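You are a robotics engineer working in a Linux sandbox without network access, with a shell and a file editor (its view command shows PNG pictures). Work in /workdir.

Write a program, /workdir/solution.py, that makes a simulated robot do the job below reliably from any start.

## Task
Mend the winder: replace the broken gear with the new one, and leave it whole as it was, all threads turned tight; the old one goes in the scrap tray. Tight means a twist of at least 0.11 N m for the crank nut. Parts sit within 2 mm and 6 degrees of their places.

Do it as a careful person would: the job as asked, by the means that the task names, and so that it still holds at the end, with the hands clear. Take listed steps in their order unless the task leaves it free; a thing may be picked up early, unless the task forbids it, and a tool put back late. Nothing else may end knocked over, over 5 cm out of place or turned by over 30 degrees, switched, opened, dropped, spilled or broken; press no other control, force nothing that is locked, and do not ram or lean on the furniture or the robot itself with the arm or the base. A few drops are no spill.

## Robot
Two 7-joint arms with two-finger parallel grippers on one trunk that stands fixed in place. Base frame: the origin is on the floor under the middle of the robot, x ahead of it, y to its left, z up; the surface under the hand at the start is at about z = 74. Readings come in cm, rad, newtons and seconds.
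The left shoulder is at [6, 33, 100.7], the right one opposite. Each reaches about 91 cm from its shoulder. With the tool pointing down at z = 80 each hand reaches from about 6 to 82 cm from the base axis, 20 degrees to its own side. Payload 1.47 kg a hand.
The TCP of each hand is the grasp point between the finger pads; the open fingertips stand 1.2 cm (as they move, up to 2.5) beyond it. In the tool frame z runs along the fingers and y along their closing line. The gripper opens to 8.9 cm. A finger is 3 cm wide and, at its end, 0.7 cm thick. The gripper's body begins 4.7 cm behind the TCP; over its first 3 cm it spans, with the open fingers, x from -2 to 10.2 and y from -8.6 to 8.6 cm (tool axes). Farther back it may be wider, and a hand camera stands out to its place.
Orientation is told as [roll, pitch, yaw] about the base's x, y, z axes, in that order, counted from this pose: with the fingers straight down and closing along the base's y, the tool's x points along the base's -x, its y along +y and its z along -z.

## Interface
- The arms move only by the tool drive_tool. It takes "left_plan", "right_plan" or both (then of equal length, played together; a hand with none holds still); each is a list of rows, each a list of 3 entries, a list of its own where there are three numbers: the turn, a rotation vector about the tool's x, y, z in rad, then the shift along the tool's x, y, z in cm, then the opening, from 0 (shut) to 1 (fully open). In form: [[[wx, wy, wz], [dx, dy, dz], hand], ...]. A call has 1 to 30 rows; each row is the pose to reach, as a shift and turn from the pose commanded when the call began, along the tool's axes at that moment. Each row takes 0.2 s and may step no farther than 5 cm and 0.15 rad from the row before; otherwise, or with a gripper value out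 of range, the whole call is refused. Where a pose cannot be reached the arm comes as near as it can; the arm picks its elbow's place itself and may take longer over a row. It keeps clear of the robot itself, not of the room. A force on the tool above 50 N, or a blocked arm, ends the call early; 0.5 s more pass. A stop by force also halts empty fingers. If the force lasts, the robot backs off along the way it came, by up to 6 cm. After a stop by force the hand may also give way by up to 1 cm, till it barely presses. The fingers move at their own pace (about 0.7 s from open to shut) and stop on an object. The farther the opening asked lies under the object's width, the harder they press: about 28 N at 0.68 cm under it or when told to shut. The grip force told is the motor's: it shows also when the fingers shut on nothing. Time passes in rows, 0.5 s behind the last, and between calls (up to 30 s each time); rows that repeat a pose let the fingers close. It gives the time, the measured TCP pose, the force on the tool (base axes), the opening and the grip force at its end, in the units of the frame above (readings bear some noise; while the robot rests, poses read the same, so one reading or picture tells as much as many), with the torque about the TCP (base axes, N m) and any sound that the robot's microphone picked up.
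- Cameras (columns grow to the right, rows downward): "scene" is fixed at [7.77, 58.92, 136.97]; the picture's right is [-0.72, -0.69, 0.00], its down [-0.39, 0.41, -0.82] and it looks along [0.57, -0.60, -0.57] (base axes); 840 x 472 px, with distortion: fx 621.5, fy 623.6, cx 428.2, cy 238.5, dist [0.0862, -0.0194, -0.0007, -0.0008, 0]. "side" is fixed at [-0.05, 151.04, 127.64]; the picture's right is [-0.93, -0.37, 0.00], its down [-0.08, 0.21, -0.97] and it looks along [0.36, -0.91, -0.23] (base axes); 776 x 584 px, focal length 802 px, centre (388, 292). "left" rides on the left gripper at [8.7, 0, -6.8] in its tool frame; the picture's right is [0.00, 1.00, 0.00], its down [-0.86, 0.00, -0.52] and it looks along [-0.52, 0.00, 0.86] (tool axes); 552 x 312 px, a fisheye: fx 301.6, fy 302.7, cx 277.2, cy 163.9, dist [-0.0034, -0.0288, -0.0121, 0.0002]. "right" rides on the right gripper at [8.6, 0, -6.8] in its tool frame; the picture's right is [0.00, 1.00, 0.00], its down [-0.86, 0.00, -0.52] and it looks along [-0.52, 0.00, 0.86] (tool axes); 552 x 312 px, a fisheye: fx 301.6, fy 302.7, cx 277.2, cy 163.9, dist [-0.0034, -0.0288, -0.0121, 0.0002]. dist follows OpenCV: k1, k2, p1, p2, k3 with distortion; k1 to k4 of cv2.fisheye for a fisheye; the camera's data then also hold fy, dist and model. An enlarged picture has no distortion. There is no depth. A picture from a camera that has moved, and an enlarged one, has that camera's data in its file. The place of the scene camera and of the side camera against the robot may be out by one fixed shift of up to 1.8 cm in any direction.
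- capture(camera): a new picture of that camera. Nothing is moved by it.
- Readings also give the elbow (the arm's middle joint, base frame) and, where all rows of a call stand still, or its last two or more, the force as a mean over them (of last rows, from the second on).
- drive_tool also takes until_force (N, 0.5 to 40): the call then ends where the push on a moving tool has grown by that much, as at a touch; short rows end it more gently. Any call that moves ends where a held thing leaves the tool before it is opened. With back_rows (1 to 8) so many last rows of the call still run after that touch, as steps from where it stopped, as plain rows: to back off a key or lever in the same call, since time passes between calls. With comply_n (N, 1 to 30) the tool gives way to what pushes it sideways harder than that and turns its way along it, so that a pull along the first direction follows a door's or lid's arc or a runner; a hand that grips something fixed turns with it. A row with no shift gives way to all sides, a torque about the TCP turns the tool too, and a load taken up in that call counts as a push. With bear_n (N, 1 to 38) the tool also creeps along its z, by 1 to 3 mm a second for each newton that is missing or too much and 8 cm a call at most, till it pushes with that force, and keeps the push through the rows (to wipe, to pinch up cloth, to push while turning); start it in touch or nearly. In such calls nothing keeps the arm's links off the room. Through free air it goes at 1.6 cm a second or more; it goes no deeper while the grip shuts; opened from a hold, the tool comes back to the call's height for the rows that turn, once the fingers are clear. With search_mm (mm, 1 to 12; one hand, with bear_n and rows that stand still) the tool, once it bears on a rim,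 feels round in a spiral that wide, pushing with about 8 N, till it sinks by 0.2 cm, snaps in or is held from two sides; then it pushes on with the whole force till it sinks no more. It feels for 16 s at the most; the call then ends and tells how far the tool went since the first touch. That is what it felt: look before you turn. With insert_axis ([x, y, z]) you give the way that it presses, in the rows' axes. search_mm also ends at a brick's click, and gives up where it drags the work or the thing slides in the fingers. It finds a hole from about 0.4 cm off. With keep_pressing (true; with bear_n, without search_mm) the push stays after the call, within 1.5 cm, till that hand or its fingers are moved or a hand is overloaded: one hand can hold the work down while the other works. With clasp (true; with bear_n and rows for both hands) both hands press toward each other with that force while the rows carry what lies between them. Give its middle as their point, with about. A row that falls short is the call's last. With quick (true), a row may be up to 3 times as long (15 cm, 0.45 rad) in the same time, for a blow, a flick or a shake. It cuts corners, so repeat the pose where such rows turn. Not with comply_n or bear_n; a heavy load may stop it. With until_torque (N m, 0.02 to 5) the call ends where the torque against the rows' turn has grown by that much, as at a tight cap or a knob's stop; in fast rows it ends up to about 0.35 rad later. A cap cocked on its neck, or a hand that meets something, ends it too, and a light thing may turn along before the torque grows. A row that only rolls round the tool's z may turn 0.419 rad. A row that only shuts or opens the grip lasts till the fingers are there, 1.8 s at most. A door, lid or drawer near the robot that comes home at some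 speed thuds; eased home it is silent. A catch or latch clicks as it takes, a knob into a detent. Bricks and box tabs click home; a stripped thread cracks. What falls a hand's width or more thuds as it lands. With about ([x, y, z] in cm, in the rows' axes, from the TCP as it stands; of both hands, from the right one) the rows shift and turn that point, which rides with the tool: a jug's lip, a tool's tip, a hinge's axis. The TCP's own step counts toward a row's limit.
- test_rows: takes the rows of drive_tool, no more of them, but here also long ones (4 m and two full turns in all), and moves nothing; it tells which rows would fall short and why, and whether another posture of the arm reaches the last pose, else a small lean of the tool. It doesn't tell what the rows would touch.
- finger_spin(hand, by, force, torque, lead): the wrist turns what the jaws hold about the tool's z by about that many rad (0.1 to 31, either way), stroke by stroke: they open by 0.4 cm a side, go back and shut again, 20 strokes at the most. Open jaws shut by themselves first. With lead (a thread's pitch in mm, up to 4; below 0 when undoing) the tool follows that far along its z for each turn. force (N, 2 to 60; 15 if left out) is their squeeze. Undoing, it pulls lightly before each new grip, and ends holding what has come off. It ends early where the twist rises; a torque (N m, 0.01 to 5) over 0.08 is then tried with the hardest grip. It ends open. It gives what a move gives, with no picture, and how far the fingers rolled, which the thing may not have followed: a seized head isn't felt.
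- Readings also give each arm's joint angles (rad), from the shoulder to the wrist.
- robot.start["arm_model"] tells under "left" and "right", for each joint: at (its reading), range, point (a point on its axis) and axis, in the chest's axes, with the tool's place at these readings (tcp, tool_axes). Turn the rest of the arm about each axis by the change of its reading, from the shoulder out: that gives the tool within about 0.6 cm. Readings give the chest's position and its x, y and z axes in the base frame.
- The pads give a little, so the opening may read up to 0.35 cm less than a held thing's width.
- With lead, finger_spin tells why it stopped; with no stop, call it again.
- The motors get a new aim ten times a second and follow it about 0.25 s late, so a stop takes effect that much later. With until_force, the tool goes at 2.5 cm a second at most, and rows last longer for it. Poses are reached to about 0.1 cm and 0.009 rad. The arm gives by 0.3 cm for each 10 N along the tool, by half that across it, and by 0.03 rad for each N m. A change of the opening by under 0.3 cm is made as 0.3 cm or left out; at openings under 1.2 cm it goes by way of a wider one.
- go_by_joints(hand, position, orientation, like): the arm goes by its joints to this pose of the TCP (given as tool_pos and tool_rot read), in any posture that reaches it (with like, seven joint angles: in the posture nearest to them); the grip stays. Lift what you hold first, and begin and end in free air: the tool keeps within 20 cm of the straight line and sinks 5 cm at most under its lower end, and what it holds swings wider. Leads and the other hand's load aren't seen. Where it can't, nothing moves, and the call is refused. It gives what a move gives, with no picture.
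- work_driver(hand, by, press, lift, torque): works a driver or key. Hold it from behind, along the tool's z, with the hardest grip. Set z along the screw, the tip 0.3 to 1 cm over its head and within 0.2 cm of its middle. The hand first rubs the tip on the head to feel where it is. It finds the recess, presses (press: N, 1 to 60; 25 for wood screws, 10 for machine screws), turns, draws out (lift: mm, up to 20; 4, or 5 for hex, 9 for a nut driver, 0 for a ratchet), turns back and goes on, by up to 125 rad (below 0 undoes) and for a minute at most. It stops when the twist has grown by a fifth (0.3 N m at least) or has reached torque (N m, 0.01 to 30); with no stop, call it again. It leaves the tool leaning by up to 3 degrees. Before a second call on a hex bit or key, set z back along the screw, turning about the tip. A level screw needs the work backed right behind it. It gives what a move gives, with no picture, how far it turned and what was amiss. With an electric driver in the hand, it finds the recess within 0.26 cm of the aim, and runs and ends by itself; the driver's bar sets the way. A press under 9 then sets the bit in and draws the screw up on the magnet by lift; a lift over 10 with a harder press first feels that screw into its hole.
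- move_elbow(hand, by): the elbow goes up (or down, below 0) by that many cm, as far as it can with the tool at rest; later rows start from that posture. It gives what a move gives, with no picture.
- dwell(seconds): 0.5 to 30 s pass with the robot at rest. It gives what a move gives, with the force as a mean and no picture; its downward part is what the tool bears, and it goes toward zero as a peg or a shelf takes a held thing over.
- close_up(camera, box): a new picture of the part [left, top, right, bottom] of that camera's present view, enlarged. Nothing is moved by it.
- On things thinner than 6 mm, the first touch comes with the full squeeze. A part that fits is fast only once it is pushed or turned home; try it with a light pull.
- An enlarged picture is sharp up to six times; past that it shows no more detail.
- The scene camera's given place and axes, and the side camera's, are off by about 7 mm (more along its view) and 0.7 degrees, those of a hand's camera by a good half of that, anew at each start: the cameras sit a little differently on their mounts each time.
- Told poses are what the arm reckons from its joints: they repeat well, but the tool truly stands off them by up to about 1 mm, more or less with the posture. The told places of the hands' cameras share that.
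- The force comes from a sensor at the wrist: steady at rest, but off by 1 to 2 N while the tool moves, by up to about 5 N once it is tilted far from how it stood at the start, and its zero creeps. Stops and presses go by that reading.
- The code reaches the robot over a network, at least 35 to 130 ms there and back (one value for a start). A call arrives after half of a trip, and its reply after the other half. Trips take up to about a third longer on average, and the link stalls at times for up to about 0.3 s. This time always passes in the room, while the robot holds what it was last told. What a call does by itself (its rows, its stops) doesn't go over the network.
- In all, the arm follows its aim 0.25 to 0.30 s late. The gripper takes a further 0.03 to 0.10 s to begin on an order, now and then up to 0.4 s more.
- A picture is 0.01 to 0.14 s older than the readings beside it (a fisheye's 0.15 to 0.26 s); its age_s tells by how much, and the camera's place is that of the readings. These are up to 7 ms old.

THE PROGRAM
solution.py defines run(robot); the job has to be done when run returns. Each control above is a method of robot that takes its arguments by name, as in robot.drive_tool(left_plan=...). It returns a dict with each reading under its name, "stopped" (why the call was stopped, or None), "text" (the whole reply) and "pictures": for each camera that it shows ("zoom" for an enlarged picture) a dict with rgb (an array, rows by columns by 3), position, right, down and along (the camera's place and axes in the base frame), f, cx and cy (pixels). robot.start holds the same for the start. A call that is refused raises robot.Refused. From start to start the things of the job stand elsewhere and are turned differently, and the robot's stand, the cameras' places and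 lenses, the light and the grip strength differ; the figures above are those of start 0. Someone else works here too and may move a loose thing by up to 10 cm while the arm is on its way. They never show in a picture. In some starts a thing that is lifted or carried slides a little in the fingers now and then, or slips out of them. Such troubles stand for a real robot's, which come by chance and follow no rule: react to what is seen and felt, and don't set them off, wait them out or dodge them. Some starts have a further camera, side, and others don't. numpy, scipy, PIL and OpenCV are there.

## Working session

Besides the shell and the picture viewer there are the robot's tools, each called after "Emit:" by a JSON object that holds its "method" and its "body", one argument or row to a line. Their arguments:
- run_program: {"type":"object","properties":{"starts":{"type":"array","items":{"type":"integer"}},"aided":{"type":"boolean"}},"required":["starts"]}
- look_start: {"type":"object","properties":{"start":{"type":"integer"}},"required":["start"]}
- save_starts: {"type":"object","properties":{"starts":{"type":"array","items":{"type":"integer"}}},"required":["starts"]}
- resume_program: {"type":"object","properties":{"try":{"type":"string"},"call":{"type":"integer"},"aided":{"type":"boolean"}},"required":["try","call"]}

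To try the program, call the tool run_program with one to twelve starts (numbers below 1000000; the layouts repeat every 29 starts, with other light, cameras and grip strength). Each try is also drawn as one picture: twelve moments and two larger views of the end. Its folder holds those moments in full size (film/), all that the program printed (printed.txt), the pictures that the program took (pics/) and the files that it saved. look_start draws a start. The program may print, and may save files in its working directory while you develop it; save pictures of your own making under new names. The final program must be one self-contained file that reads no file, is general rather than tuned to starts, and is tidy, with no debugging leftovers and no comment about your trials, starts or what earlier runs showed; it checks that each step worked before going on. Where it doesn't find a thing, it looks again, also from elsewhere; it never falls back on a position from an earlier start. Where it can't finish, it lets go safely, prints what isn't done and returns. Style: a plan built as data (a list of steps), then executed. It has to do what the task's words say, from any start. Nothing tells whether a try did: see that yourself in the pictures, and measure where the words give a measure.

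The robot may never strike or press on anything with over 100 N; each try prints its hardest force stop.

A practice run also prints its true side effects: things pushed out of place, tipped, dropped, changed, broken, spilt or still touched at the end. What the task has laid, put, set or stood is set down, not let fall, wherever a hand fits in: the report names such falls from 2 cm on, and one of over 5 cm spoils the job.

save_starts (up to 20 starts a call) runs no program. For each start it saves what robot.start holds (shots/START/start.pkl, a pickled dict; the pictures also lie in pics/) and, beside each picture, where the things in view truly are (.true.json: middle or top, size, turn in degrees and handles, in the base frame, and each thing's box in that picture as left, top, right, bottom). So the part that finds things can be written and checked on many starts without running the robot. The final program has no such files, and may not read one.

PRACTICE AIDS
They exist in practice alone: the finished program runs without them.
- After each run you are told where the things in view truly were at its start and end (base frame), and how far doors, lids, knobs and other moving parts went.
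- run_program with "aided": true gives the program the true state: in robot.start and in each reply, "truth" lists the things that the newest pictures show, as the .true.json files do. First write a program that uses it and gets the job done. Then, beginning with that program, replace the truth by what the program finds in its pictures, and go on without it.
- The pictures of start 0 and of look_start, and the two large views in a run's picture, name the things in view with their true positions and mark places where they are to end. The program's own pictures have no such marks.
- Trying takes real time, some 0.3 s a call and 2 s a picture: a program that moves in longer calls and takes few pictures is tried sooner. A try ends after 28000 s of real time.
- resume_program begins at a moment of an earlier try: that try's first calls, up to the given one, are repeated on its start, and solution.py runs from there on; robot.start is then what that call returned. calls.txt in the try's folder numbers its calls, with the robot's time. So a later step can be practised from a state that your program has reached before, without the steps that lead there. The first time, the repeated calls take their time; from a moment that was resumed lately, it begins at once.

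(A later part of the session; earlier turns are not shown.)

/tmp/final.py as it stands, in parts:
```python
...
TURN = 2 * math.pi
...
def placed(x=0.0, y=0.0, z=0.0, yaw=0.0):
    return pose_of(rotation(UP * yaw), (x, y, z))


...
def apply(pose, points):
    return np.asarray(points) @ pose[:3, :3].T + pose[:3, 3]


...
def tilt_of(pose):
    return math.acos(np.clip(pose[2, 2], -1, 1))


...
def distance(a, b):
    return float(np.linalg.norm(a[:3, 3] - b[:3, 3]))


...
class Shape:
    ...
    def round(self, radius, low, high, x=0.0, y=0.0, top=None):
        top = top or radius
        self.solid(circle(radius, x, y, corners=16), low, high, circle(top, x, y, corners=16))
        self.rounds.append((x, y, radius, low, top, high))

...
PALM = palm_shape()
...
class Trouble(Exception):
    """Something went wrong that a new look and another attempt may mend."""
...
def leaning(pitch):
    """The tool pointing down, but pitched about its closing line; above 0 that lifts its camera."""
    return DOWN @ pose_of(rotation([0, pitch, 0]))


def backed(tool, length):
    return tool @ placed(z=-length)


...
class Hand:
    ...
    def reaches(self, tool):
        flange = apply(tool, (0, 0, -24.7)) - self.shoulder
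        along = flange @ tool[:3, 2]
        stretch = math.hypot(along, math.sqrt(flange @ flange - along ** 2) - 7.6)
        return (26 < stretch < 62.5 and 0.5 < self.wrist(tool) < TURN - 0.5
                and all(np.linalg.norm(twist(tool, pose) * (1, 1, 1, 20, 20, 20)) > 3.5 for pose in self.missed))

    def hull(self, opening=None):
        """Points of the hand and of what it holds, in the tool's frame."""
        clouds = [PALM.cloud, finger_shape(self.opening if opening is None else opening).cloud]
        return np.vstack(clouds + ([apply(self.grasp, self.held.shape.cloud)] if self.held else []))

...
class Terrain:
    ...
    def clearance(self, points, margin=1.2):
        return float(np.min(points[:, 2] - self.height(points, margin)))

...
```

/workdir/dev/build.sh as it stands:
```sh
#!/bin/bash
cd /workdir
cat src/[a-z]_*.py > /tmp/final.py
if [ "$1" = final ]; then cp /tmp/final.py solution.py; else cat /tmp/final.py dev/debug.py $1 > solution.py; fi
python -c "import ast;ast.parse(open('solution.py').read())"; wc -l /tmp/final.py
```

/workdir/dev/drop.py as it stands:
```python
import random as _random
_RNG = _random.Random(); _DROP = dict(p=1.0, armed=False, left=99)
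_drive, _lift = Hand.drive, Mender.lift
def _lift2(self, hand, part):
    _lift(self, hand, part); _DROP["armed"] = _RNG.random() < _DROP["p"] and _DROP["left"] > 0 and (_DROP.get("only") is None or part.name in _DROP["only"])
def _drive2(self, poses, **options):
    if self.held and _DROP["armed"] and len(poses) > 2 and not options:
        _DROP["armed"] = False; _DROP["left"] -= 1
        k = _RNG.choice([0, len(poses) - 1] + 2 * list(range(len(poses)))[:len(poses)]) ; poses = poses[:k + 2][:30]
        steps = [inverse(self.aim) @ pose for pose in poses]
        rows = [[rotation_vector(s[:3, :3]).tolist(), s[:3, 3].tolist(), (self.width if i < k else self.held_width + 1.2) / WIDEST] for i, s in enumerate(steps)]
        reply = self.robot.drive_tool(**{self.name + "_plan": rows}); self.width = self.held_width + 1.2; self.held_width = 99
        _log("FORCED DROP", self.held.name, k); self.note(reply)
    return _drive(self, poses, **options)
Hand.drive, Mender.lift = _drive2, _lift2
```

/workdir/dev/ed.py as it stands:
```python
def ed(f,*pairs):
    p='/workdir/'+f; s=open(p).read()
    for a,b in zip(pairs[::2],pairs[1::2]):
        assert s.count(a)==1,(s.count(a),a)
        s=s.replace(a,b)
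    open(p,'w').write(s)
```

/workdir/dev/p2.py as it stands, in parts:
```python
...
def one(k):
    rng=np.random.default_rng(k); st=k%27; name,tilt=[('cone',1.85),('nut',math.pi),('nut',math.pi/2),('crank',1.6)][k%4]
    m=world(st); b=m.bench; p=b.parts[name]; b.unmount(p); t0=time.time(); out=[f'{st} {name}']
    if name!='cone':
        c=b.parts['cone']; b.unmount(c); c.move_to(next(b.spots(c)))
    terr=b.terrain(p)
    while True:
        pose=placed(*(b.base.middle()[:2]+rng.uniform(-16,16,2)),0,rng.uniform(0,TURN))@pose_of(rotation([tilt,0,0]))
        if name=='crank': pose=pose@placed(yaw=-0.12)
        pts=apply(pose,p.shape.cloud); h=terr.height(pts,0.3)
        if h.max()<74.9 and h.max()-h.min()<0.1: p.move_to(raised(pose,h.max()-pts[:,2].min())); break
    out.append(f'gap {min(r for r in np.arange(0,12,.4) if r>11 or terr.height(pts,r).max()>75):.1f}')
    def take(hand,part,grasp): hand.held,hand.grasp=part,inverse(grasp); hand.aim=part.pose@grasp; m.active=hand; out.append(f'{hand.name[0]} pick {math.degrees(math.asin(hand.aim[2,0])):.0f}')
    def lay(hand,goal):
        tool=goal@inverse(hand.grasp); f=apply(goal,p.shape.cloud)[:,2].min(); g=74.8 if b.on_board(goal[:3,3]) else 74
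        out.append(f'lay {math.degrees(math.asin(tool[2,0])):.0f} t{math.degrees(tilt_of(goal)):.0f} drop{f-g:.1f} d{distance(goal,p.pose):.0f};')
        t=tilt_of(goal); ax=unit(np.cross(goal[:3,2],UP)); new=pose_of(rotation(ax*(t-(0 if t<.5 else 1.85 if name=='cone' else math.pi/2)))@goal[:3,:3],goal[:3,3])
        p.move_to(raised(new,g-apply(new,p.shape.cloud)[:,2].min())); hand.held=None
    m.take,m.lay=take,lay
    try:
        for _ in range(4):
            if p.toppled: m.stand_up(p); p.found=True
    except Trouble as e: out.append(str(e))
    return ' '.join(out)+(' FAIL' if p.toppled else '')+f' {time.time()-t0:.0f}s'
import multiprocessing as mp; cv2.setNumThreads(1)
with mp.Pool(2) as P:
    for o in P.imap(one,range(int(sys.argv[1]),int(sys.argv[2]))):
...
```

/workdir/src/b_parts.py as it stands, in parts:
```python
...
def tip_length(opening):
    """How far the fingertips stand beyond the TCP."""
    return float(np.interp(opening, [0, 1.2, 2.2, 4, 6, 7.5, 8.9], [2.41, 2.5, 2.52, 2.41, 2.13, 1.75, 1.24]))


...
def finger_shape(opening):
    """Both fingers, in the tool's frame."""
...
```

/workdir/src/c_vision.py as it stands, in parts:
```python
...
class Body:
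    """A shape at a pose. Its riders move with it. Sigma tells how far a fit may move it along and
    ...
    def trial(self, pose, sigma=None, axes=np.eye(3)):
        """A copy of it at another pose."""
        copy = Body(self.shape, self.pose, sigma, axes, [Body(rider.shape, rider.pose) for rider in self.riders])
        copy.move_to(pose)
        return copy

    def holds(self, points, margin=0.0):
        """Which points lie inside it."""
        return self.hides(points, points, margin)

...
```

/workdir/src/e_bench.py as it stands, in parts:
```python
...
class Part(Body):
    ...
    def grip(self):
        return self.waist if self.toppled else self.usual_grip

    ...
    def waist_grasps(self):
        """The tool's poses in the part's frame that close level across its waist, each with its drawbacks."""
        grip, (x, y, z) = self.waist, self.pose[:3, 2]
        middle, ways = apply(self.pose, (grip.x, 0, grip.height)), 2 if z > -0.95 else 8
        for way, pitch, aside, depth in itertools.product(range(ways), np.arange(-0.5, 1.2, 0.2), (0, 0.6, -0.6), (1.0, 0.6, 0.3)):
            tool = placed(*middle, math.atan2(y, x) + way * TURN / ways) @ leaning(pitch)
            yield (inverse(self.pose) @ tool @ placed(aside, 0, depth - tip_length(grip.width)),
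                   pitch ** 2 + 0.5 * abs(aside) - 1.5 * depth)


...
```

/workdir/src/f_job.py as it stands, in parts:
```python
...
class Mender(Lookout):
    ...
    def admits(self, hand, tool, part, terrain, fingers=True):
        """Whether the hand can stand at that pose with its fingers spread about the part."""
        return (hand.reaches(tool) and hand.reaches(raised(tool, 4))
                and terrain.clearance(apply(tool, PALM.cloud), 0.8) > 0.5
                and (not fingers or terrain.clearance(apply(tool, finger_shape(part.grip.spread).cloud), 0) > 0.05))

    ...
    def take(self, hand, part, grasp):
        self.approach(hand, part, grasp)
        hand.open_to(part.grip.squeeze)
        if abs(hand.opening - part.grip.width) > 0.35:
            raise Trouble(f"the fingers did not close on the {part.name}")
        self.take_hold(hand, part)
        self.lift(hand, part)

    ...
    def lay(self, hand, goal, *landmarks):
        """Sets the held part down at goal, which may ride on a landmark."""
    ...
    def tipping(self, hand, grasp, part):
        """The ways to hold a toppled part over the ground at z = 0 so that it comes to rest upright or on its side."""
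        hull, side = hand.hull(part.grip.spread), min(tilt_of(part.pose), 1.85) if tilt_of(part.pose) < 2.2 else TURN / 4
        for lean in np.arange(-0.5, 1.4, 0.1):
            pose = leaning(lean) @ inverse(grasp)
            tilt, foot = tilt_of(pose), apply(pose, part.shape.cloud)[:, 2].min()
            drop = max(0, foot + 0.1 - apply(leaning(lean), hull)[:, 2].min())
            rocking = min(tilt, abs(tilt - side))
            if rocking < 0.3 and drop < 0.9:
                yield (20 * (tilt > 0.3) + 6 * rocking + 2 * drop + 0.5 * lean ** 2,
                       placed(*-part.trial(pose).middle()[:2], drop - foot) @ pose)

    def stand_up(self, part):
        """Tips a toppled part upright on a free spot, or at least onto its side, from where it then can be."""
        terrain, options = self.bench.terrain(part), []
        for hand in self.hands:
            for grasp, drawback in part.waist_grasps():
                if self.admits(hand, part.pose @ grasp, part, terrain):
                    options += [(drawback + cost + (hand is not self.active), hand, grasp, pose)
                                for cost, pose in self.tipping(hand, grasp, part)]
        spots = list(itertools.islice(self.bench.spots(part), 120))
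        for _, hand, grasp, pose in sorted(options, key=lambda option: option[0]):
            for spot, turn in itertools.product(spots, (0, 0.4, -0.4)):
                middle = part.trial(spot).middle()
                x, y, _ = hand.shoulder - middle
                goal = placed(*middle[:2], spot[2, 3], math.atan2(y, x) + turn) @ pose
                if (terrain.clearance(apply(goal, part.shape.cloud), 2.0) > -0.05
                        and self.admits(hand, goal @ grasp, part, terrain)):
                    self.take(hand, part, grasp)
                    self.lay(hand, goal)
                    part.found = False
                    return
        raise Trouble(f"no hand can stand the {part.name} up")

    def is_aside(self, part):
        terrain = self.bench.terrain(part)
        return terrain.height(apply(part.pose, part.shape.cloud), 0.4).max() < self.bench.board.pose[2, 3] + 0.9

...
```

```bash
cd /workdir; cat > /tmp/e.py <<'E'
exec(open('/workdir/dev/ed.py').read())
ed('src/e_bench.py','''            yield (inverse(self.pose) @ tool @ placed(aside, 0, depth - tip_length(grip.width)),
                   pitch ** 2 + 0.5 * abs(aside) - 1.5 * depth)
''','''            grasp = inverse(self.pose) @ tool @ placed(aside, 0, depth - tip_length(grip.width))
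            if not any(Body(shape, grasp).holds(self.shape.cloud, 0.1).any() for shape in (finger_shape(grip.spread), PALM)):
                yield grasp, pitch ** 2 + 0.5 * abs(aside) - 1.5 * depth
''')
s=open('/workdir/src/f_job.py').read()
a,b=s.index('    def stand_up(self'),s.index('    def is_aside(')
s=s[:a]+'''    def landing(self, hand, grasp, part, pose, spots, terrain):
        """Where to lay the part in that attitude: leaning outwards, and so that it can be tipped on from there."""
        for spot, turn in itertools.product(spots, (0, 0.4, -0.4, 2.4, -2.4)):
            middle = part.trial(spot).middle()
            x, y, _ = hand.shoulder - middle
            goal = placed(*middle[:2], spot[2, 3], math.atan2(y, x) + turn) @ pose
            tool, (x, y, z) = goal @ grasp, goal[:3, 2]
            onward = backed(placed(*middle[:2], spot[2, 3] + 0.8, math.atan2(-y, -x)) @ leaning(-0.4), 2.5)
            if ((abs(turn) < 1 or tool[2, 2] < -0.8) and terrain.clearance(apply(goal, part.shape.cloud), 2.0) > -0.05
                    and self.admits(hand, tool, part, terrain) and (z > 0.9 or self.admits(hand, onward, part, terrain))):
                return goal

    def stand_up(self, part):
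        """Tips a toppled part upright on a free spot, or at least onto its side, from where it then can be."""
        terrain, options = self.bench.terrain(part), []
        for (grasp, drawback), hand in itertools.product(part.waist_grasps(), self.hands):
            if self.admits(hand, part.pose @ grasp, part, terrain):
                options += [(drawback + cost + (hand is not self.active), hand, grasp, pose)
                            for cost, pose in self.tipping(hand, grasp, part)]
        spots = list(itertools.islice(self.bench.spots(part), 0, 300, 3))
        for _, hand, grasp, pose in sorted(options, key=lambda option: option[0]):
            goal = self.landing(hand, grasp, part, pose, spots, terrain)
            if goal is not None:
                self.take(hand, part, grasp)
                self.lay(hand, goal)
                part.found = False
                return
        raise Trouble(f"no hand can stand the {part.name} up")

'''+s[b:]
open('/workdir/src/f_job.py','w').write(s)
ed('dev/p2.py',"    except Trouble as e: out.append(str(e))\n","""    except Trouble as e:
        G=[p.pose@g for g,_ in p.waist_grasps()]; terr=b.terrain(p)
        out.append(f'NONE at {p.middle()} axis {p.pose[:3,2]} n{len(G)} reach {[sum(h.reaches(t) for t in G) for h in m.hands]} palm {sum(terr.clearance(apply(t,PALM.cloud),.8)>.5 for t in G)} fing {sum(terr.clearance(apply(t,finger_shape(p.grip.spread).cloud),0)>.05 for t in G)} adm {[sum(m.admits(h,t,p,terr) for t in G) for h in m.hands]}')
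""")
E
python /tmp/e.py;  OMP_NUM_THREADS=1 timeout 570 python dev/p2.py 0 200 f
```

```text
7 crank gap 4.0 NONE at [68.27 22.57 76.21] axis [ 0.98 -0.22 -0.03] n74 reach [15, 0] palm 11 fing 22 adm [0, 0] FAIL 2s
11 crank gap 0.8 NONE at [66.11 28.36 76.21] axis [-0.08  1.   -0.03] n74 reach [74, 0] palm 16 fing 0 adm [0, 0] FAIL 2s
13 nut gap 4.4 NONE at [78.59 16.6  75.5 ] axis [-0. -0. -1.] n648 reach [157, 0] palm 15 fing 156 adm [0, 0] FAIL 2s
14 nut gap 2.8 NONE at [72.46 18.27 75.08] axis [-0.96  0.29  0.  ] n162 reach [54, 0] palm 3 fing 38 adm [0, 0] FAIL 1s
0 crank gap 2.8 l pick 6 lay 6 t92 drop0.0 d2; l pick -6 lay -6 t90 drop0.0 d0; l pick -6 lay -6 t90 drop0.0 d0; l pick -6 lay -6 t90 drop0.0 d0; FAIL 5s
7 nut gap 2.0 NONE at [74.05 18.91 75.08] axis [-0.13  0.99  0.  ] n162 reach [81, 0] palm 0 fing 0 adm [0, 0] FAIL 2s
14 nut gap 1.6 NONE at [73.82 30.95 74.7 ] axis [-0. -0. -1.] n648 reach [364, 0] palm 0 fing 33 adm [0, 0] FAIL 2s
0 nut gap 0.8 NONE at [51.57 17.77 75.88] axis [ 0.48 -0.88  0.  ] n162 reach [153, 99] palm 26 fing 2 adm [0, 0] FAIL 2s
5 crank gap 5.6 NONE at [41.79 21.21 75.41] axis [ 0.61 -0.79 -0.03] n74 reach [46, 74] palm 0 fing 22 adm [0, 0] FAIL 2s
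12 nut gap 1.2 NONE at [74.18 14.04 75.08] axis [ 0.44 -0.9   0.  ] n162 reach [81, 0] palm 0 fing 0 adm [0, 0] FAIL 1s
15 nut gap 0.8 NONE at [69.77  6.52 75.5 ] axis [-0. -0. -1.] n648 reach [306, 153] palm 228 fing 11 adm [3, 0] FAIL 2s
16 nut gap 2.4 NONE at [51.8  38.89 75.88] axis [ 0.89 -0.46  0.  ] n162 reach [126, 0] palm 9 fing 41 adm [0, 0] FAIL 2s
3 cone gap 1.2 NONE at [61.26 24.34 78.29] axis [-0.96  0.   -0.28] n117 reach [72, 27] palm 28 fing 0 adm [0, 0] FAIL 1s
5 nut gap 0.8 NONE at [50.82 -5.64 75.88] axis [0.99 0.15 0.  ] n162 reach [135, 90] palm 67 fing 0 adm [0, 0] FAIL 2s
10 crank gap 0.8 NONE at [64.04  8.57 76.21] axis [-0.69  0.73 -0.03] n74 reach [53, 53] palm 30 fing 0 adm [0, 0] FAIL 2s
14 crank gap 1.6 NONE at [66.23 37.28 76.21] axis [ 0.99 -0.15 -0.03] n74 reach [19, 0] palm 12 fing 22 adm [0, 0] FAIL 2s
17 nut gap 2.0 NONE at [84.38 25.12 75.08] axis [ 0.44 -0.9   0.  ] n162 reach [0, 0] palm 0 fing 6 adm [0, 0] FAIL 1s
18 crank gap 2.4 NONE at [65.74 30.72 76.21] axis [ 1.   -0.03 -0.03] n74 reach [21, 0] palm 14 fing 22 adm [0, 0] FAIL 2s
20 nut gap 1.6 NONE at [79.16  7.05 74.7 ] axis [-0. -0. -1.] n648 reach [101, 44] palm 18 fing 27 adm [2, 0] FAIL 2s
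26 crank gap 4.0 NONE at [59.92 37.92 76.21] axis [ 0.87 -0.5  -0.03] n74 reach [51, 0] palm 0 fing 22 adm [0, 0] FAIL 2s
7 crank gap 1.6 NONE at [60.51 19.97 76.21] axis [ 0.99  0.14 -0.03] n74 reach [27, 0] palm 0 fing 22 adm [0, 0] FAIL 2s
9 nut gap 4.4 NONE at [69.   -0.41 75.5 ] axis [-0.  0. -1.] n648 reach [249, 254] palm 43 fing 167 adm [6, 2] FAIL 2s
17 nut gap 4.0 NONE at [81.07 14.38 75.5 ] axis [ 0.  0. -1.] n648 reach [86, 0] palm 65 fing 163 adm [0, 0] FAIL 2s
19 crank gap 0.8 l pick 6 lay 6 t92 drop0.8 d9; NONE at [69.27 15.71 75.39] axis [-0.55  0.84 -0.  ] n81 reach [75, 0] palm 32 fing 0 adm [0, 0] FAIL 3s
4 crank gap 1.6 NONE at [56.15 23.63 76.21] axis [-0.92 -0.39 -0.03] n74 reach [74, 38] palm 27 fing 14 adm [0, 0] FAIL 2s
20 crank gap 0.8 NONE at [58.29 24.62 76.21] axis [ 0.76  0.65 -0.03] n74 reach [59, 0] palm 20 fing 22 adm [0, 0] FAIL 2s
23 nut gap 1.6 NONE at [74.16 29.8  75.08] axis [-0.56  0.83  0.  ] n162 reach [93, 0] palm 0 fing 1 adm [0, 0] FAIL 2s
0 nut gap 1.2 NONE at [51.22  9.3  75.88] axis [-0.65  0.76  0.  ] n162 reach [90, 162] palm 15 fing 0 adm [0, 0] FAIL 2s
4 nut gap 0.8 NONE at [68.19 -0.4  75.88] axis [-0.96  0.28  0.  ] n162 reach [54, 81] palm 42 fing 0 adm [0, 0] FAIL 1s
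7 nut gap 1.6 NONE at [68.64 -4.2  75.5 ] axis [ 0. -0. -1.] n648 reach [176, 310] palm 92 fing 42 adm [3, 3] FAIL 2s
11 nut gap 1.6 NONE at [68.06 12.28 75.5 ] axis [-0. -0. -1.] n648 reach [369, 118] palm 74 fing 48 adm [7, 1] FAIL 2s
12 nut gap 1.2 NONE at [57.23 -3.1  75.88] axis [-0.25  0.97  0.  ] n162 reach [117, 153] palm 72 fing 0 adm [0, 0] FAIL 2s
13 crank gap 3.6 NONE at [52.62 -4.97 75.41] axis [ 0.92  0.4  -0.03] n74 reach [54, 24] palm 0 fing 22 adm [0, 0] FAIL 2s
24 nut gap 1.2 NONE at [48.18  9.5  75.88] axis [0.18 0.98 0.  ] n162 reach [162, 117] palm 6 fing 0 adm [0, 0] FAIL 2s
2 crank gap 1.2 NONE at [55.98 33.9  76.21] axis [-0.96  0.28 -0.03] n74 reach [47, 0] palm 18 fing 0 adm [0, 0] FAIL 2s
```

```bash
cd /workdir; cat > /tmp/e.py <<'E'
exec(open('/workdir/dev/ed.py').read())
ed('src/f_job.py','''        hull, side = hand.hull(part.grip.spread), min(tilt_of(part.pose), 1.85) if tilt_of(part.pose) < 2.2 else TURN / 4
''','''        hull, now = hand.hull(part.grip.spread), tilt_of(part.pose)
        side = np.clip(now, TURN / 4, 1.85) if now < 2.2 else TURN / 4
''','''            rocking = min(tilt, abs(tilt - side))
''','''            rocking = min(tilt, abs(tilt - side), math.pi - tilt)
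''','''yield (20 * (tilt > 0.3) + ''','''yield (20 * round(tilt / side) + ''',
'''comes to rest upright or on its side."""''','''comes to rest, at best upright."""''',
'''                    and self.admits(hand, tool, part, terrain) and (z > 0.9 or self.admits(hand, onward, part, terrain))):''',
'''                    and self.admits(hand, tool, part, terrain)
                    and (z > 0.9 or (distance(goal, part.pose) > 6 and self.admits(hand, onward, part, terrain)))):''')
E
python /tmp/e.py;  OMP_NUM_THREADS=1 timeout 500 python dev/p2.py 0 120 f | wc -l; cp dev/drop.py /tmp/x.py; echo '_DROP.update(p=0.55, left=5)' >> /tmp/x.py; dev/build.sh /tmp/x.py
```

```text
18
1707 /tmp/final.py
```

Emit:
{"method": "run_program", "body": {
  "starts": [9,10,11,12,13,14,15,16,17,18],
  "aided": true
}}

```text
start 9: the program ran to its end; ended at 996 s after 292 calls; force stops 0; side effects: none; picture: runs/026_start9/film.png
truly, at the start (base frame, cm): winder base middle [56.7, 11.2, 80.1], turned -66.0 degrees; new gear middle [64.2, -15.6, 76.4], turned -19.0 degrees; spindle pinion middle [54.8, 15.5, 78.3], turned -66.0 degrees; gear guard middle [57.1, 10.2, 78.8], turned -66.0 degrees; winder crank middle [59.4, 5.0, 80.7], turned -66.0 degrees; winding cone middle [54.8, 15.5, 83.3], turned -66.0 degrees; crank nut middle [58.7, 6.7, 80.9], turned -66.0 degrees; broken gear middle [58.7, 6.7, 78.3], turned -66.0 degrees; scrap tray top [50.7, -15.2, 75.2], turned -6.0 degrees; scrap tray middle [50.7, -15.2, 75.8], turned -96.0 degrees; winder parts board middle [58.1, 5.3, 74.4], turned -96.0 degrees
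truly, at the end (base frame, cm): winder base middle [56.7, 11.2, 80.1], turned -66.0 degrees; new gear middle [58.7, 6.8, 78.3], turned 23.0 degrees; spindle pinion middle [54.9, 15.5, 78.3], turned -79.0 degrees; gear guard middle [57.2, 10.2, 78.8], turned -66.0 degrees; winder crank middle [59.5, 5.1, 80.7], turned -67.0 degrees; winding cone middle [54.9, 15.5, 83.3], turned -79.0 degrees; crank nut middle [58.7, 6.7, 80.9], turned -87.0 degrees; broken gear middle [50.7, -15.4, 76.8], turned -67.0 degrees; scrap tray top [50.7, -15.2, 75.2], turned -6.0 degrees; lavender soap middle [57.0, 60.0, 75.0], turned -95.0 degrees; cedar ring middle [58.0, 68.0, 74.8], turned 90.0 degrees; folded jumper middle [40.4, 75.5, 78.3], turned -89.0 degrees; scrap tray middle [50.7, -15.2, 75.8], turned -96.0 degrees; folded jumper middle [41.0, 76.3, 75.8], turned -91.0 degrees; woollens tray middle [38.5, 78.5, 75.1], turned -90.0 degrees
the cone slipped out of the left hand; looking again
the guard slipped out of the left hand; looking again
the new gear slipped out of the right hand; looking again
the new gear slipped out of the right hand; looking again
the guard slipped out of the left hand; looking again
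Stopped: the crank has left its seat. Not done: see that the crank points as it did.
calls 292 pictures 67 t 996 real 2017

start 10: the program ran to its end; ended at 1753 s after 578 calls; force stops 0; side effects: none; picture: runs/026_start10/film.png
truly, at the start (base frame, cm): winder base middle [62.4, 21.6, 80.1], turned -102.0 degrees; new gear middle [72.0, -24.9, 76.2], turned 159.0 degrees; gear guard middle [62.1, 20.5, 78.8], turned -102.0 degrees; winder crank middle [61.0, 15.0, 80.7], turned -102.0 degrees; winding cone middle [63.3, 26.2, 83.3], turned -102.0 degrees; crank nut middle [61.3, 16.8, 80.9], turned -102.0 degrees; broken gear middle [61.3, 16.8, 78.3], turned -102.0 degrees; scrap tray top [60.4, -3.8, 75.2], turned 88.0 degrees; scrap tray middle [60.4, -3.8, 75.8], turned -2.0 degrees; winder parts board middle [63.0, 9.6, 74.4], turned -89.0 degrees
truly, at the end (base frame, cm): winder base middle [62.2, 21.5, 80.1], turned -103.0 degrees; new gear middle [61.0, 16.7, 78.3], turned 165.0 degrees; gear guard middle [61.9, 20.4, 78.8], turned -103.0 degrees; winder crank middle [60.5, 15.0, 80.7], turned -104.0 degrees; winding cone middle [63.2, 26.0, 83.3], turned -103.0 degrees; crank nut middle [61.0, 16.7, 80.9], turned 46.0 degrees; broken gear middle [60.5, -3.8, 76.8], turned -102.0 degrees; scrap tray top [60.4, -3.8, 75.2], turned 88.0 degrees; lavender soap middle [62.0, 65.0, 75.0], turned -95.0 degrees; folded jumper middle [45.4, 80.5, 78.3], turned -89.0 degrees; cedar ring middle [63.0, 73.0, 74.8], turned 90.0 degrees; folded jumper middle [46.0, 81.3, 75.8], turned -91.0 degrees; woollens tray middle [43.5, 83.5, 75.1], turned -90.0 degrees
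the nut slipped out of the left hand; looking again
the nut slipped out of the left hand; looking again
the left arm fell short; looking again
the left arm fell short; looking again
the left arm fell short; looking again
the left arm fell short; looking again
the left arm fell short; looking again
the left arm fell short; looking again
the left arm fell short; looking again
the left arm fell short; looking again
the left arm fell short; looking again
the crank slipped out of the right hand; looking again
the guard slipped out of the left hand; looking again
the new gear slipped out of the right hand; looking again
the crank does not go home; looking again
calls 578 pictures 157 t 1753 real 2842

start 11: the program ran to its end; ended at 823 s after 318 calls; force stops 0; side effects: none; picture: runs/026_start11/film.png
truly, at the start (base frame, cm): winder base middle [58.4, 21.8, 80.1], turned -70.0 degrees; new gear middle [65.3, -18.9, 76.4], turned 59.0 degrees; spindle pinion middle [56.8, 26.2, 78.3], turned -70.0 degrees; gear guard middle [58.8, 20.7, 78.8], turned -70.0 degrees; winder crank middle [60.7, 15.4, 80.7], turned -70.0 degrees; winding cone middle [56.8, 26.2, 83.3], turned -70.0 degrees; crank nut middle [60.1, 17.1, 80.9], turned -70.0 degrees; broken gear middle [60.1, 17.1, 78.3], turned -70.0 degrees; scrap tray top [51.9, 0.9, 75.2], turned 162.0 degrees; scrap tray middle [51.9, 0.9, 75.8], turned 72.0 degrees; winder parts board middle [58.5, 12.4, 74.4], turned -86.0 degrees
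truly, at the end (base frame, cm): winder base middle [58.4, 21.7, 80.1], turned -70.0 degrees; new gear middle [60.1, 17.1, 78.3], turned 109.0 degrees; spindle pinion middle [56.8, 26.2, 78.3], turned -76.0 degrees; gear guard middle [58.7, 20.6, 78.8], turned -70.0 degrees; winder crank middle [60.7, 15.4, 80.7], turned -71.0 degrees; winding cone middle [40.5, 19.3, 78.7], turned -70.0 degrees; crank nut middle [74.0, 22.8, 74.7], turned 159.0 degrees; broken gear middle [52.0, 1.0, 76.8], turned -70.0 degrees; scrap tray top [52.0, 0.9, 75.2], turned 162.0 degrees; lavender soap middle [57.0, 65.0, 75.0], turned -95.0 degrees; cedar ring middle [58.0, 73.0, 74.8], turned 90.0 degrees; folded jumper middle [40.4, 80.5, 78.3], turned -89.0 degrees; folded jumper middle [41.0, 81.3, 75.8], turned -91.0 degrees; winder parts board middle [58.6, 12.4, 74.4], turned -86.0 degrees
the nut slipped out of the left hand; looking again
the new gear slipped out of the right hand; looking again
the new gear slipped out of the right hand; looking again
the nut slipped out of the left hand; looking again
no hand can stand the nut up; looking again
no hand can stand the nut up; looking again
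no hand can stand the nut up; looking again
no hand can stand the nut up; looking again
no hand can stand the nut up; looking again
no hand can stand the nut up; looking again
no hand can stand the nut up; looking again
no hand can stand the nut up; looking again
no hand can stand the nut up; looking again
no hand can stand the nut up; looking again
no hand can stand the nut up; looking again
Stopped: no attempt with the nut worked. Not done: screw the crank nut tight, put the cone on, see that the crank points as it did.
calls 318 pictures 78 t 823 real 1529

start 12: the program ran to its end; ended at 988 s after 368 calls; force stops 0; side effects: none; picture: runs/026_start12/film.png
truly, at the start (base frame, cm): winder base middle [60.6, 9.2, 80.1], turned -119.0 degrees; new gear middle [66.0, -27.6, 76.4], turned -26.0 degrees; gear guard middle [60.0, 8.2, 78.8], turned -119.0 degrees; winder crank middle [57.3, 3.3, 80.7], turned -119.0 degrees; winding cone middle [62.8, 13.3, 83.3], turned -119.0 degrees; crank nut middle [58.2, 4.9, 80.9], turned -119.0 degrees; broken gear middle [58.2, 4.9, 78.3], turned -119.0 degrees; scrap tray top [51.3, -11.2, 75.2], turned 171.0 degrees; scrap tray middle [51.3, -11.2, 75.8], turned 81.0 degrees; winder parts board middle [57.8, 1.2, 74.4], turned -96.0 degrees
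truly, at the end (base frame, cm): winder base middle [60.5, 9.1, 80.1], turned -119.0 degrees; new gear middle [58.2, 4.9, 78.3], turned -29.0 degrees; spindle pinion middle [62.8, 13.2, 78.3], turned -119.0 degrees; gear guard middle [60.0, 8.2, 78.8], turned -119.0 degrees; winder crank middle [57.2, 3.3, 80.7], turned -119.0 degrees; winding cone middle [41.4, 11.1, 78.7], turned -122.0 degrees; crank nut middle [57.1, 9.9, 79.0], turned -158.0 degrees; broken gear middle [51.2, -11.3, 76.8], turned -110.0 degrees; scrap tray top [51.3, -11.2, 75.2], turned 171.0 degrees; lavender soap middle [57.0, 55.0, 75.0], turned -95.0 degrees; folded jumper middle [40.4, 70.5, 78.3], turned -89.0 degrees; cedar ring middle [58.0, 63.0, 74.8], turned 90.0 degrees; folded jumper middle [41.0, 71.3, 75.8], turned -91.0 degrees; woollens tray middle [38.5, 73.5, 75.1], turned -90.0 degrees; scrap tray middle [51.3, -11.2, 75.8], turned 81.0 degrees
the cone slipped out of the left hand; looking again
the crank slipped out of the left hand; looking again
the broken gear slipped out of the left hand; looking again
the new gear slipped out of the right hand; looking again
the guard slipped out of the left hand; looking again
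the fingers met something above the crank; looking again
no hand can get at the nut; looking again
no hand can get at the nut; looking again
no hand can get at the nut; looking again
no hand can get at the nut; looking again
no hand can get at the nut; looking again
no hand can get at the nut; looking again
no hand can get at the nut; looking again
no hand can get at the nut; looking again
no hand can get at the nut; looking again
no hand can get at the nut; looking again
no hand can get at the nut; looking again
Stopped: no attempt with the nut worked. Not done: screw the crank nut tight, put the cone on, see that the crank points as it did.
calls 368 pictures 92 t 988 real 1816

start 13: the program ran to its end; ended at 1173 s after 358 calls; force stops 0; side effects: none; picture: runs/026_start13/film.png
truly, at the start (base frame, cm): winder base middle [67.2, 5.9, 80.1], turned -113.0 degrees; new gear middle [79.5, -29.4, 76.4], turned -99.0 degrees; gear guard middle [66.8, 4.9, 78.8], turned -113.0 degrees; winder crank middle [64.6, -0.3, 80.7], turned -113.0 degrees; winding cone middle [69.0, 10.2, 83.3], turned -113.0 degrees; crank nut middle [65.3, 1.4, 80.9], turned -113.0 degrees; broken gear middle [65.3, 1.4, 78.3], turned -113.0 degrees; scrap tray top [66.2, -16.0, 75.2], turned 155.0 degrees; scrap tray middle [66.2, -16.0, 75.8], turned 65.0 degrees; winder parts board middle [69.1, -4.9, 74.4], turned -85.0 degrees; lavender soap middle [67.0, 55.0, 75.0], turned -95.0 degrees
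truly, at the end (base frame, cm): winder base middle [67.1, 5.8, 80.1], turned -113.0 degrees; new gear middle [65.1, 1.3, 78.3], turned -110.0 degrees; gear guard middle [66.7, 4.8, 78.8], turned -113.0 degrees; winder crank middle [64.5, -0.4, 80.7], turned -110.0 degrees; winding cone middle [68.9, 10.1, 83.3], turned 163.0 degrees; crank nut middle [65.2, 1.3, 80.9], turned -49.0 degrees; broken gear middle [66.1, -16.0, 76.8], turned -112.0 degrees; scrap tray top [66.1, -16.1, 75.2], turned 155.0 degrees; folded jumper middle [50.4, 70.5, 78.3], turned -89.0 degrees; lavender soap middle [67.0, 55.0, 75.0], turned -95.0 degrees; folded jumper middle [51.0, 71.3, 75.8], turned -91.0 degrees; woollens tray middle [48.5, 73.5, 75.1], turned -90.0 degrees; cedar ring middle [68.0, 63.0, 74.8], turned 90.0 degrees; scrap tray middle [66.1, -16.1, 75.8], turned 65.0 degrees
the cone slipped out of the left hand; looking again
the cone slipped out of the right hand; looking again
the nut slipped out of the right hand; looking again
the nut slipped out of the right hand; looking again
the guard slipped out of the left hand; looking again
calls 358 pictures 80 t 1173 real 2157

start 14: the program ran to its end; ended at 360 s after 96 calls; force stops 0; side effects: none; picture: runs/026_start14/film.png
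truly, at the start (base frame, cm): winder base middle [62.6, 22.6, 80.1], turned -91.0 degrees; new gear middle [68.2, -4.4, 76.4], turned 9.0 degrees; gear guard middle [62.5, 21.4, 78.8], turned -91.0 degrees; winder crank middle [62.4, 15.8, 80.7], turned -91.0 degrees; winding cone middle [62.7, 27.2, 83.3], turned -91.0 degrees; crank nut middle [62.4, 17.6, 80.9], turned -91.0 degrees; broken gear middle [62.4, 17.6, 78.3], turned -91.0 degrees; scrap tray top [49.2, 0.9, 75.2], turned -74.0 degrees; scrap tray middle [49.2, 0.9, 75.8], turned -164.0 degrees; winder parts board middle [58.4, 13.0, 74.4], turned -93.0 degrees; lavender soap middle [57.0, 70.0, 75.0], turned -95.0 degrees
truly, at the end (base frame, cm): winder base middle [62.6, 22.6, 80.1], turned -91.0 degrees; new gear middle [68.2, -4.4, 76.4], turned 9.0 degrees; spindle pinion middle [62.7, 27.3, 78.3], turned -91.0 degrees; gear guard middle [62.5, 21.5, 78.8], turned -91.0 degrees; winder crank middle [62.4, 15.9, 80.7], turned -91.0 degrees; winding cone middle [55.6, -12.9, 79.5], turned -2.0 degrees; crank nut middle [55.9, 21.5, 75.5], turned -82.0 degrees; broken gear middle [62.4, 17.7, 78.3], turned -91.0 degrees; scrap tray top [49.2, 0.9, 75.2], turned -74.0 degrees; lavender soap middle [57.0, 70.0, 75.0], turned -95.0 degrees; winder parts board middle [58.4, 13.1, 74.4], turned -93.0 degrees; cedar ring middle [58.0, 78.0, 74.8], turned 90.0 degrees
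the nut slipped out of the left hand; looking again
no hand can get at the nut; looking again
no hand can get at the nut; looking again
no hand can get at the nut; looking again
no hand can get at the nut; looking again
no hand can get at the nut; looking again
no hand can get at the nut; looking again
no hand can get at the nut; looking again
no hand can get at the nut; looking again
no hand can get at the nut; looking again
no hand can get at the nut; looking again
no hand can get at the nut; looking again
Stopped: no attempt with the nut worked. Not done: unscrew the crank nut, take the crank off, take the guard off, lay the broken gear in the scrap tray, see how the small wheels stand, put the new gear on, put the guard on, put the crank on, screw the crank nut tight, put the cone on, see that the crank points as it did.
calls 96 pictures 27 t 360 real 845

start 15: the program ran to its end; ended at 362 s after 174 calls; force stops 0; side effects: none; picture: runs/026_start15/film.png
truly, at the start (base frame, cm): winder base middle [62.4, 7.7, 80.1], turned -101.0 degrees; new gear middle [73.1, -19.8, 76.4], turned 50.0 degrees; gear guard middle [62.1, 6.6, 78.8], turned -101.0 degrees; winder crank middle [61.1, 1.1, 80.7], turned -101.0 degrees; winding cone middle [63.3, 12.3, 83.3], turned -101.0 degrees; crank nut middle [61.4, 2.9, 80.9], turned -101.0 degrees; broken gear middle [61.4, 2.9, 78.3], turned -101.0 degrees; scrap tray top [59.0, -16.8, 75.2], turned 4.0 degrees; scrap tray middle [59.0, -16.8, 75.8], turned -86.0 degrees; winder parts board middle [63.0, 4.7, 74.4], turned -86.0 degrees
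truly, at the end (base frame, cm): winder base middle [62.4, 7.7, 80.1], turned -101.0 degrees; new gear middle [73.1, -19.8, 76.4], turned 50.0 degrees; spindle pinion middle [63.3, 12.3, 78.3], turned -101.0 degrees; gear guard middle [62.2, 6.6, 78.8], turned -101.0 degrees; winder crank middle [61.1, 1.1, 80.7], turned -101.0 degrees; winding cone middle [44.8, 11.4, 76.7], turned -104.0 degrees; crank nut middle [61.4, 2.9, 80.9], turned -101.0 degrees; broken gear middle [61.4, 2.9, 78.3], turned -101.0 degrees; scrap tray top [59.0, -16.8, 75.2], turned 4.0 degrees; lavender soap middle [62.0, 60.0, 75.0], turned -95.0 degrees; folded jumper middle [45.4, 75.5, 78.3], turned -89.0 degrees; cedar ring middle [63.0, 68.0, 74.8], turned 90.0 degrees; folded jumper middle [46.0, 76.3, 75.8], turned -91.0 degrees; scrap tray middle [59.0, -16.8, 75.8], turned -86.0 degrees; woollens tray middle [43.5, 78.5, 75.1], turned -90.0 degrees
the cone slipped out of the left hand; looking again
the fingers did not close on the cone; looking again
the fingers did not close on the cone; looking again
the fingers did not close on the cone; looking again
the fingers did not close on the cone; looking again
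the fingers did not close on the cone; looking again
the fingers did not close on the cone; looking again
the fingers did not close on the cone; looking again
the fingers did not close on the cone; looking again
the fingers did not close on the cone; looking again
the fingers did not close on the cone; looking again
the fingers did not close on the cone; looking again
Stopped: no attempt with the cone worked. Not done: take the cone off, unscrew the crank nut, take the crank off, take the guard off, lay the broken gear in the scrap tray, see how the small wheels stand, put the new gear on, put the guard on, put the crank on, screw the crank nut tight, put the cone on, see that the crank points as it did.
calls 174 pictures 49 t 362 real 535

start 16: the program ran to its end; ended at 872 s after 286 calls; force stops 0; side effects: none; picture: runs/026_start16/film.png
truly, at the start (base frame, cm): winder base middle [60.3, 29.9, 80.1], turned -103.0 degrees; new gear middle [66.8, -10.8, 76.4], turned -20.0 degrees; gear guard middle [60.1, 28.8, 78.8], turned -103.0 degrees; winder crank middle [58.8, 23.3, 80.7], turned -103.0 degrees; winding cone middle [61.4, 34.4, 83.3], turned -103.0 degrees; crank nut middle [59.2, 25.1, 80.9], turned -103.0 degrees; broken gear middle [59.2, 25.1, 78.3], turned -103.0 degrees; scrap tray top [49.8, 8.3, 75.2], turned 155.0 degrees; scrap tray middle [49.8, 8.3, 75.8], turned 65.0 degrees; winder parts board middle [58.0, 17.2, 74.4], turned -93.0 degrees; lavender soap middle [57.0, 70.0, 75.0], turned -95.0 degrees
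truly, at the end (base frame, cm): winder base middle [60.1, 29.8, 80.1], turned -104.0 degrees; new gear middle [58.9, 25.0, 78.3], turned -14.0 degrees; spindle pinion middle [61.3, 34.3, 78.3], turned -102.0 degrees; gear guard middle [59.8, 28.6, 78.8], turned -104.0 degrees; winder crank middle [49.2, 21.9, 76.9], turned 43.0 degrees; winding cone middle [53.9, 45.4, 79.5], turned -103.0 degrees; crank nut middle [48.9, 29.8, 75.5], turned -160.0 degrees; broken gear middle [49.8, 8.3, 76.8], turned -103.0 degrees; scrap tray top [49.7, 8.3, 75.2], turned 155.0 degrees; lavender soap middle [57.0, 70.0, 75.0], turned -95.0 degrees; winder parts board middle [58.0, 17.2, 74.4], turned -93.0 degrees; cedar ring middle [58.0, 78.0, 74.8], turned 90.0 degrees; scrap tray middle [49.7, 8.3, 75.8], turned 65.0 degrees
the nut slipped out of the left hand; looking again
the crank slipped out of the left hand; looking again
the guard slipped out of the left hand; looking again
the guard slipped out of the left hand; looking again
no hand can get at the crank; looking again
no hand can get at the crank; looking again
no hand can get at the crank; looking again
no hand can get at the crank; looking again
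no hand can get at the crank; looking again
no hand can get at the crank; looking again
no hand can get at the crank; looking again
no hand can get at the crank; looking again
no hand can get at the crank; looking again
no hand can get at the crank; looking again
no hand can get at the crank; looking again
no hand can get at the crank; looking again
Stopped: no attempt with the crank worked. Not done: put the crank on, screw the crank nut tight, put the cone on, see that the crank points as it did.
calls 286 pictures 68 t 872 real 1686

start 17: the program ran to its end; ended at 1275 s after 358 calls; force stops 0; side effects: none; picture: runs/026_start17/film.png
truly, at the start (base frame, cm): winder base middle [69.6, 15.2, 80.1], turned -73.0 degrees; new gear middle [77.5, -22.9, 76.4], turned 14.0 degrees; gear guard middle [69.9, 14.1, 78.8], turned -73.0 degrees; winder crank middle [71.5, 8.8, 80.7], turned -73.0 degrees; winding cone middle [68.3, 19.7, 83.3], turned -73.0 degrees; crank nut middle [71.0, 10.5, 80.9], turned -73.0 degrees; broken gear middle [71.0, 10.5, 78.3], turned -73.0 degrees; scrap tray top [62.1, -13.5, 75.2], turned -4.0 degrees; scrap tray middle [62.1, -13.5, 75.8], turned -94.0 degrees; winder parts board middle [69.0, 7.2, 74.4], turned -94.0 degrees; lavender soap middle [67.0, 65.0, 75.0], turned -95.0 degrees
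truly, at the end (base frame, cm): winder base middle [69.5, 15.2, 80.1], turned -74.0 degrees; new gear middle [70.9, 10.5, 78.3], turned 17.0 degrees; gear guard middle [69.8, 14.1, 78.8], turned -74.0 degrees; winder crank middle [71.4, 8.8, 80.7], turned -73.0 degrees; winding cone middle [68.2, 19.7, 83.3], turned -61.0 degrees; crank nut middle [70.9, 10.5, 80.9], turned -169.0 degrees; broken gear middle [62.1, -13.5, 76.8], turned -73.0 degrees; scrap tray top [62.1, -13.5, 75.2], turned -4.0 degrees; lavender soap middle [67.0, 65.0, 75.0], turned -95.0 degrees; folded jumper middle [50.4, 80.5, 78.3], turned -89.0 degrees; scrap tray middle [62.1, -13.5, 75.8], turned -94.0 degrees; folded jumper middle [51.0, 81.3, 75.8], turned -91.0 degrees; cedar ring middle [68.0, 73.0, 74.8], turned 90.0 degrees
the nut slipped out of the left hand; looking again
the crank slipped out of the left hand; looking again
the new gear slipped out of the right hand; looking again
the new gear slipped out of the left hand; looking again
the crank slipped out of the left hand; looking again
the cone is not where it was; looking again
calls 358 pictures 80 t 1275 real 2332

start 18: the program ran to its end; ended at 1141 s after 341 calls; force stops 0; side effects: none; picture: runs/026_start18/film.png
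truly, at the start (base frame, cm): winder base middle [60.2, 15.7, 80.1], turned -101.0 degrees; new gear middle [67.3, -15.5, 76.4], turned 10.0 degrees; gear guard middle [60.0, 14.5, 78.8], turned -101.0 degrees; winder crank middle [58.9, 9.0, 80.7], turned -101.0 degrees; winding cone middle [61.2, 20.2, 83.3], turned -101.0 degrees; crank nut middle [59.3, 10.8, 80.9], turned -101.0 degrees; broken gear middle [59.3, 10.8, 78.3], turned -101.0 degrees; scrap tray top [49.9, -6.4, 75.2], turned -135.0 degrees; scrap tray middle [49.9, -6.4, 75.8], turned 135.0 degrees; winder parts board middle [57.6, 7.3, 74.4], turned -94.0 degrees
truly, at the end (base frame, cm): winder base middle [60.2, 15.6, 80.1], turned -102.0 degrees; new gear middle [59.2, 10.8, 78.3], turned -14.0 degrees; gear guard middle [60.0, 14.5, 78.8], turned -101.0 degrees; winder crank middle [58.8, 9.0, 80.7], turned -104.0 degrees; winding cone middle [61.1, 20.2, 83.3], turned 62.0 degrees; crank nut middle [59.2, 10.8, 80.9], turned -94.0 degrees; broken gear middle [49.9, -6.5, 76.8], turned -102.0 degrees; scrap tray top [49.9, -6.4, 75.2], turned -135.0 degrees; lavender soap middle [57.0, 60.0, 75.0], turned -95.0 degrees; cedar ring middle [58.0, 68.0, 74.8], turned 90.0 degrees; folded jumper middle [40.4, 75.5, 78.3], turned -89.0 degrees; folded jumper middle [41.0, 76.3, 75.8], turned -91.0 degrees; woollens tray middle [38.5, 78.5, 75.1], turned -90.0 degrees; scrap tray middle [49.9, -6.4, 75.8], turned 135.0 degrees
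the cone slipped out of the left hand; looking again
the cone slipped out of the right hand; looking again
the guard slipped out of the left hand; looking again
the broken gear slipped out of the left hand; looking again
the guard slipped out of the left hand; looking again
calls 341 pictures 80 t 1141 real 2143
```

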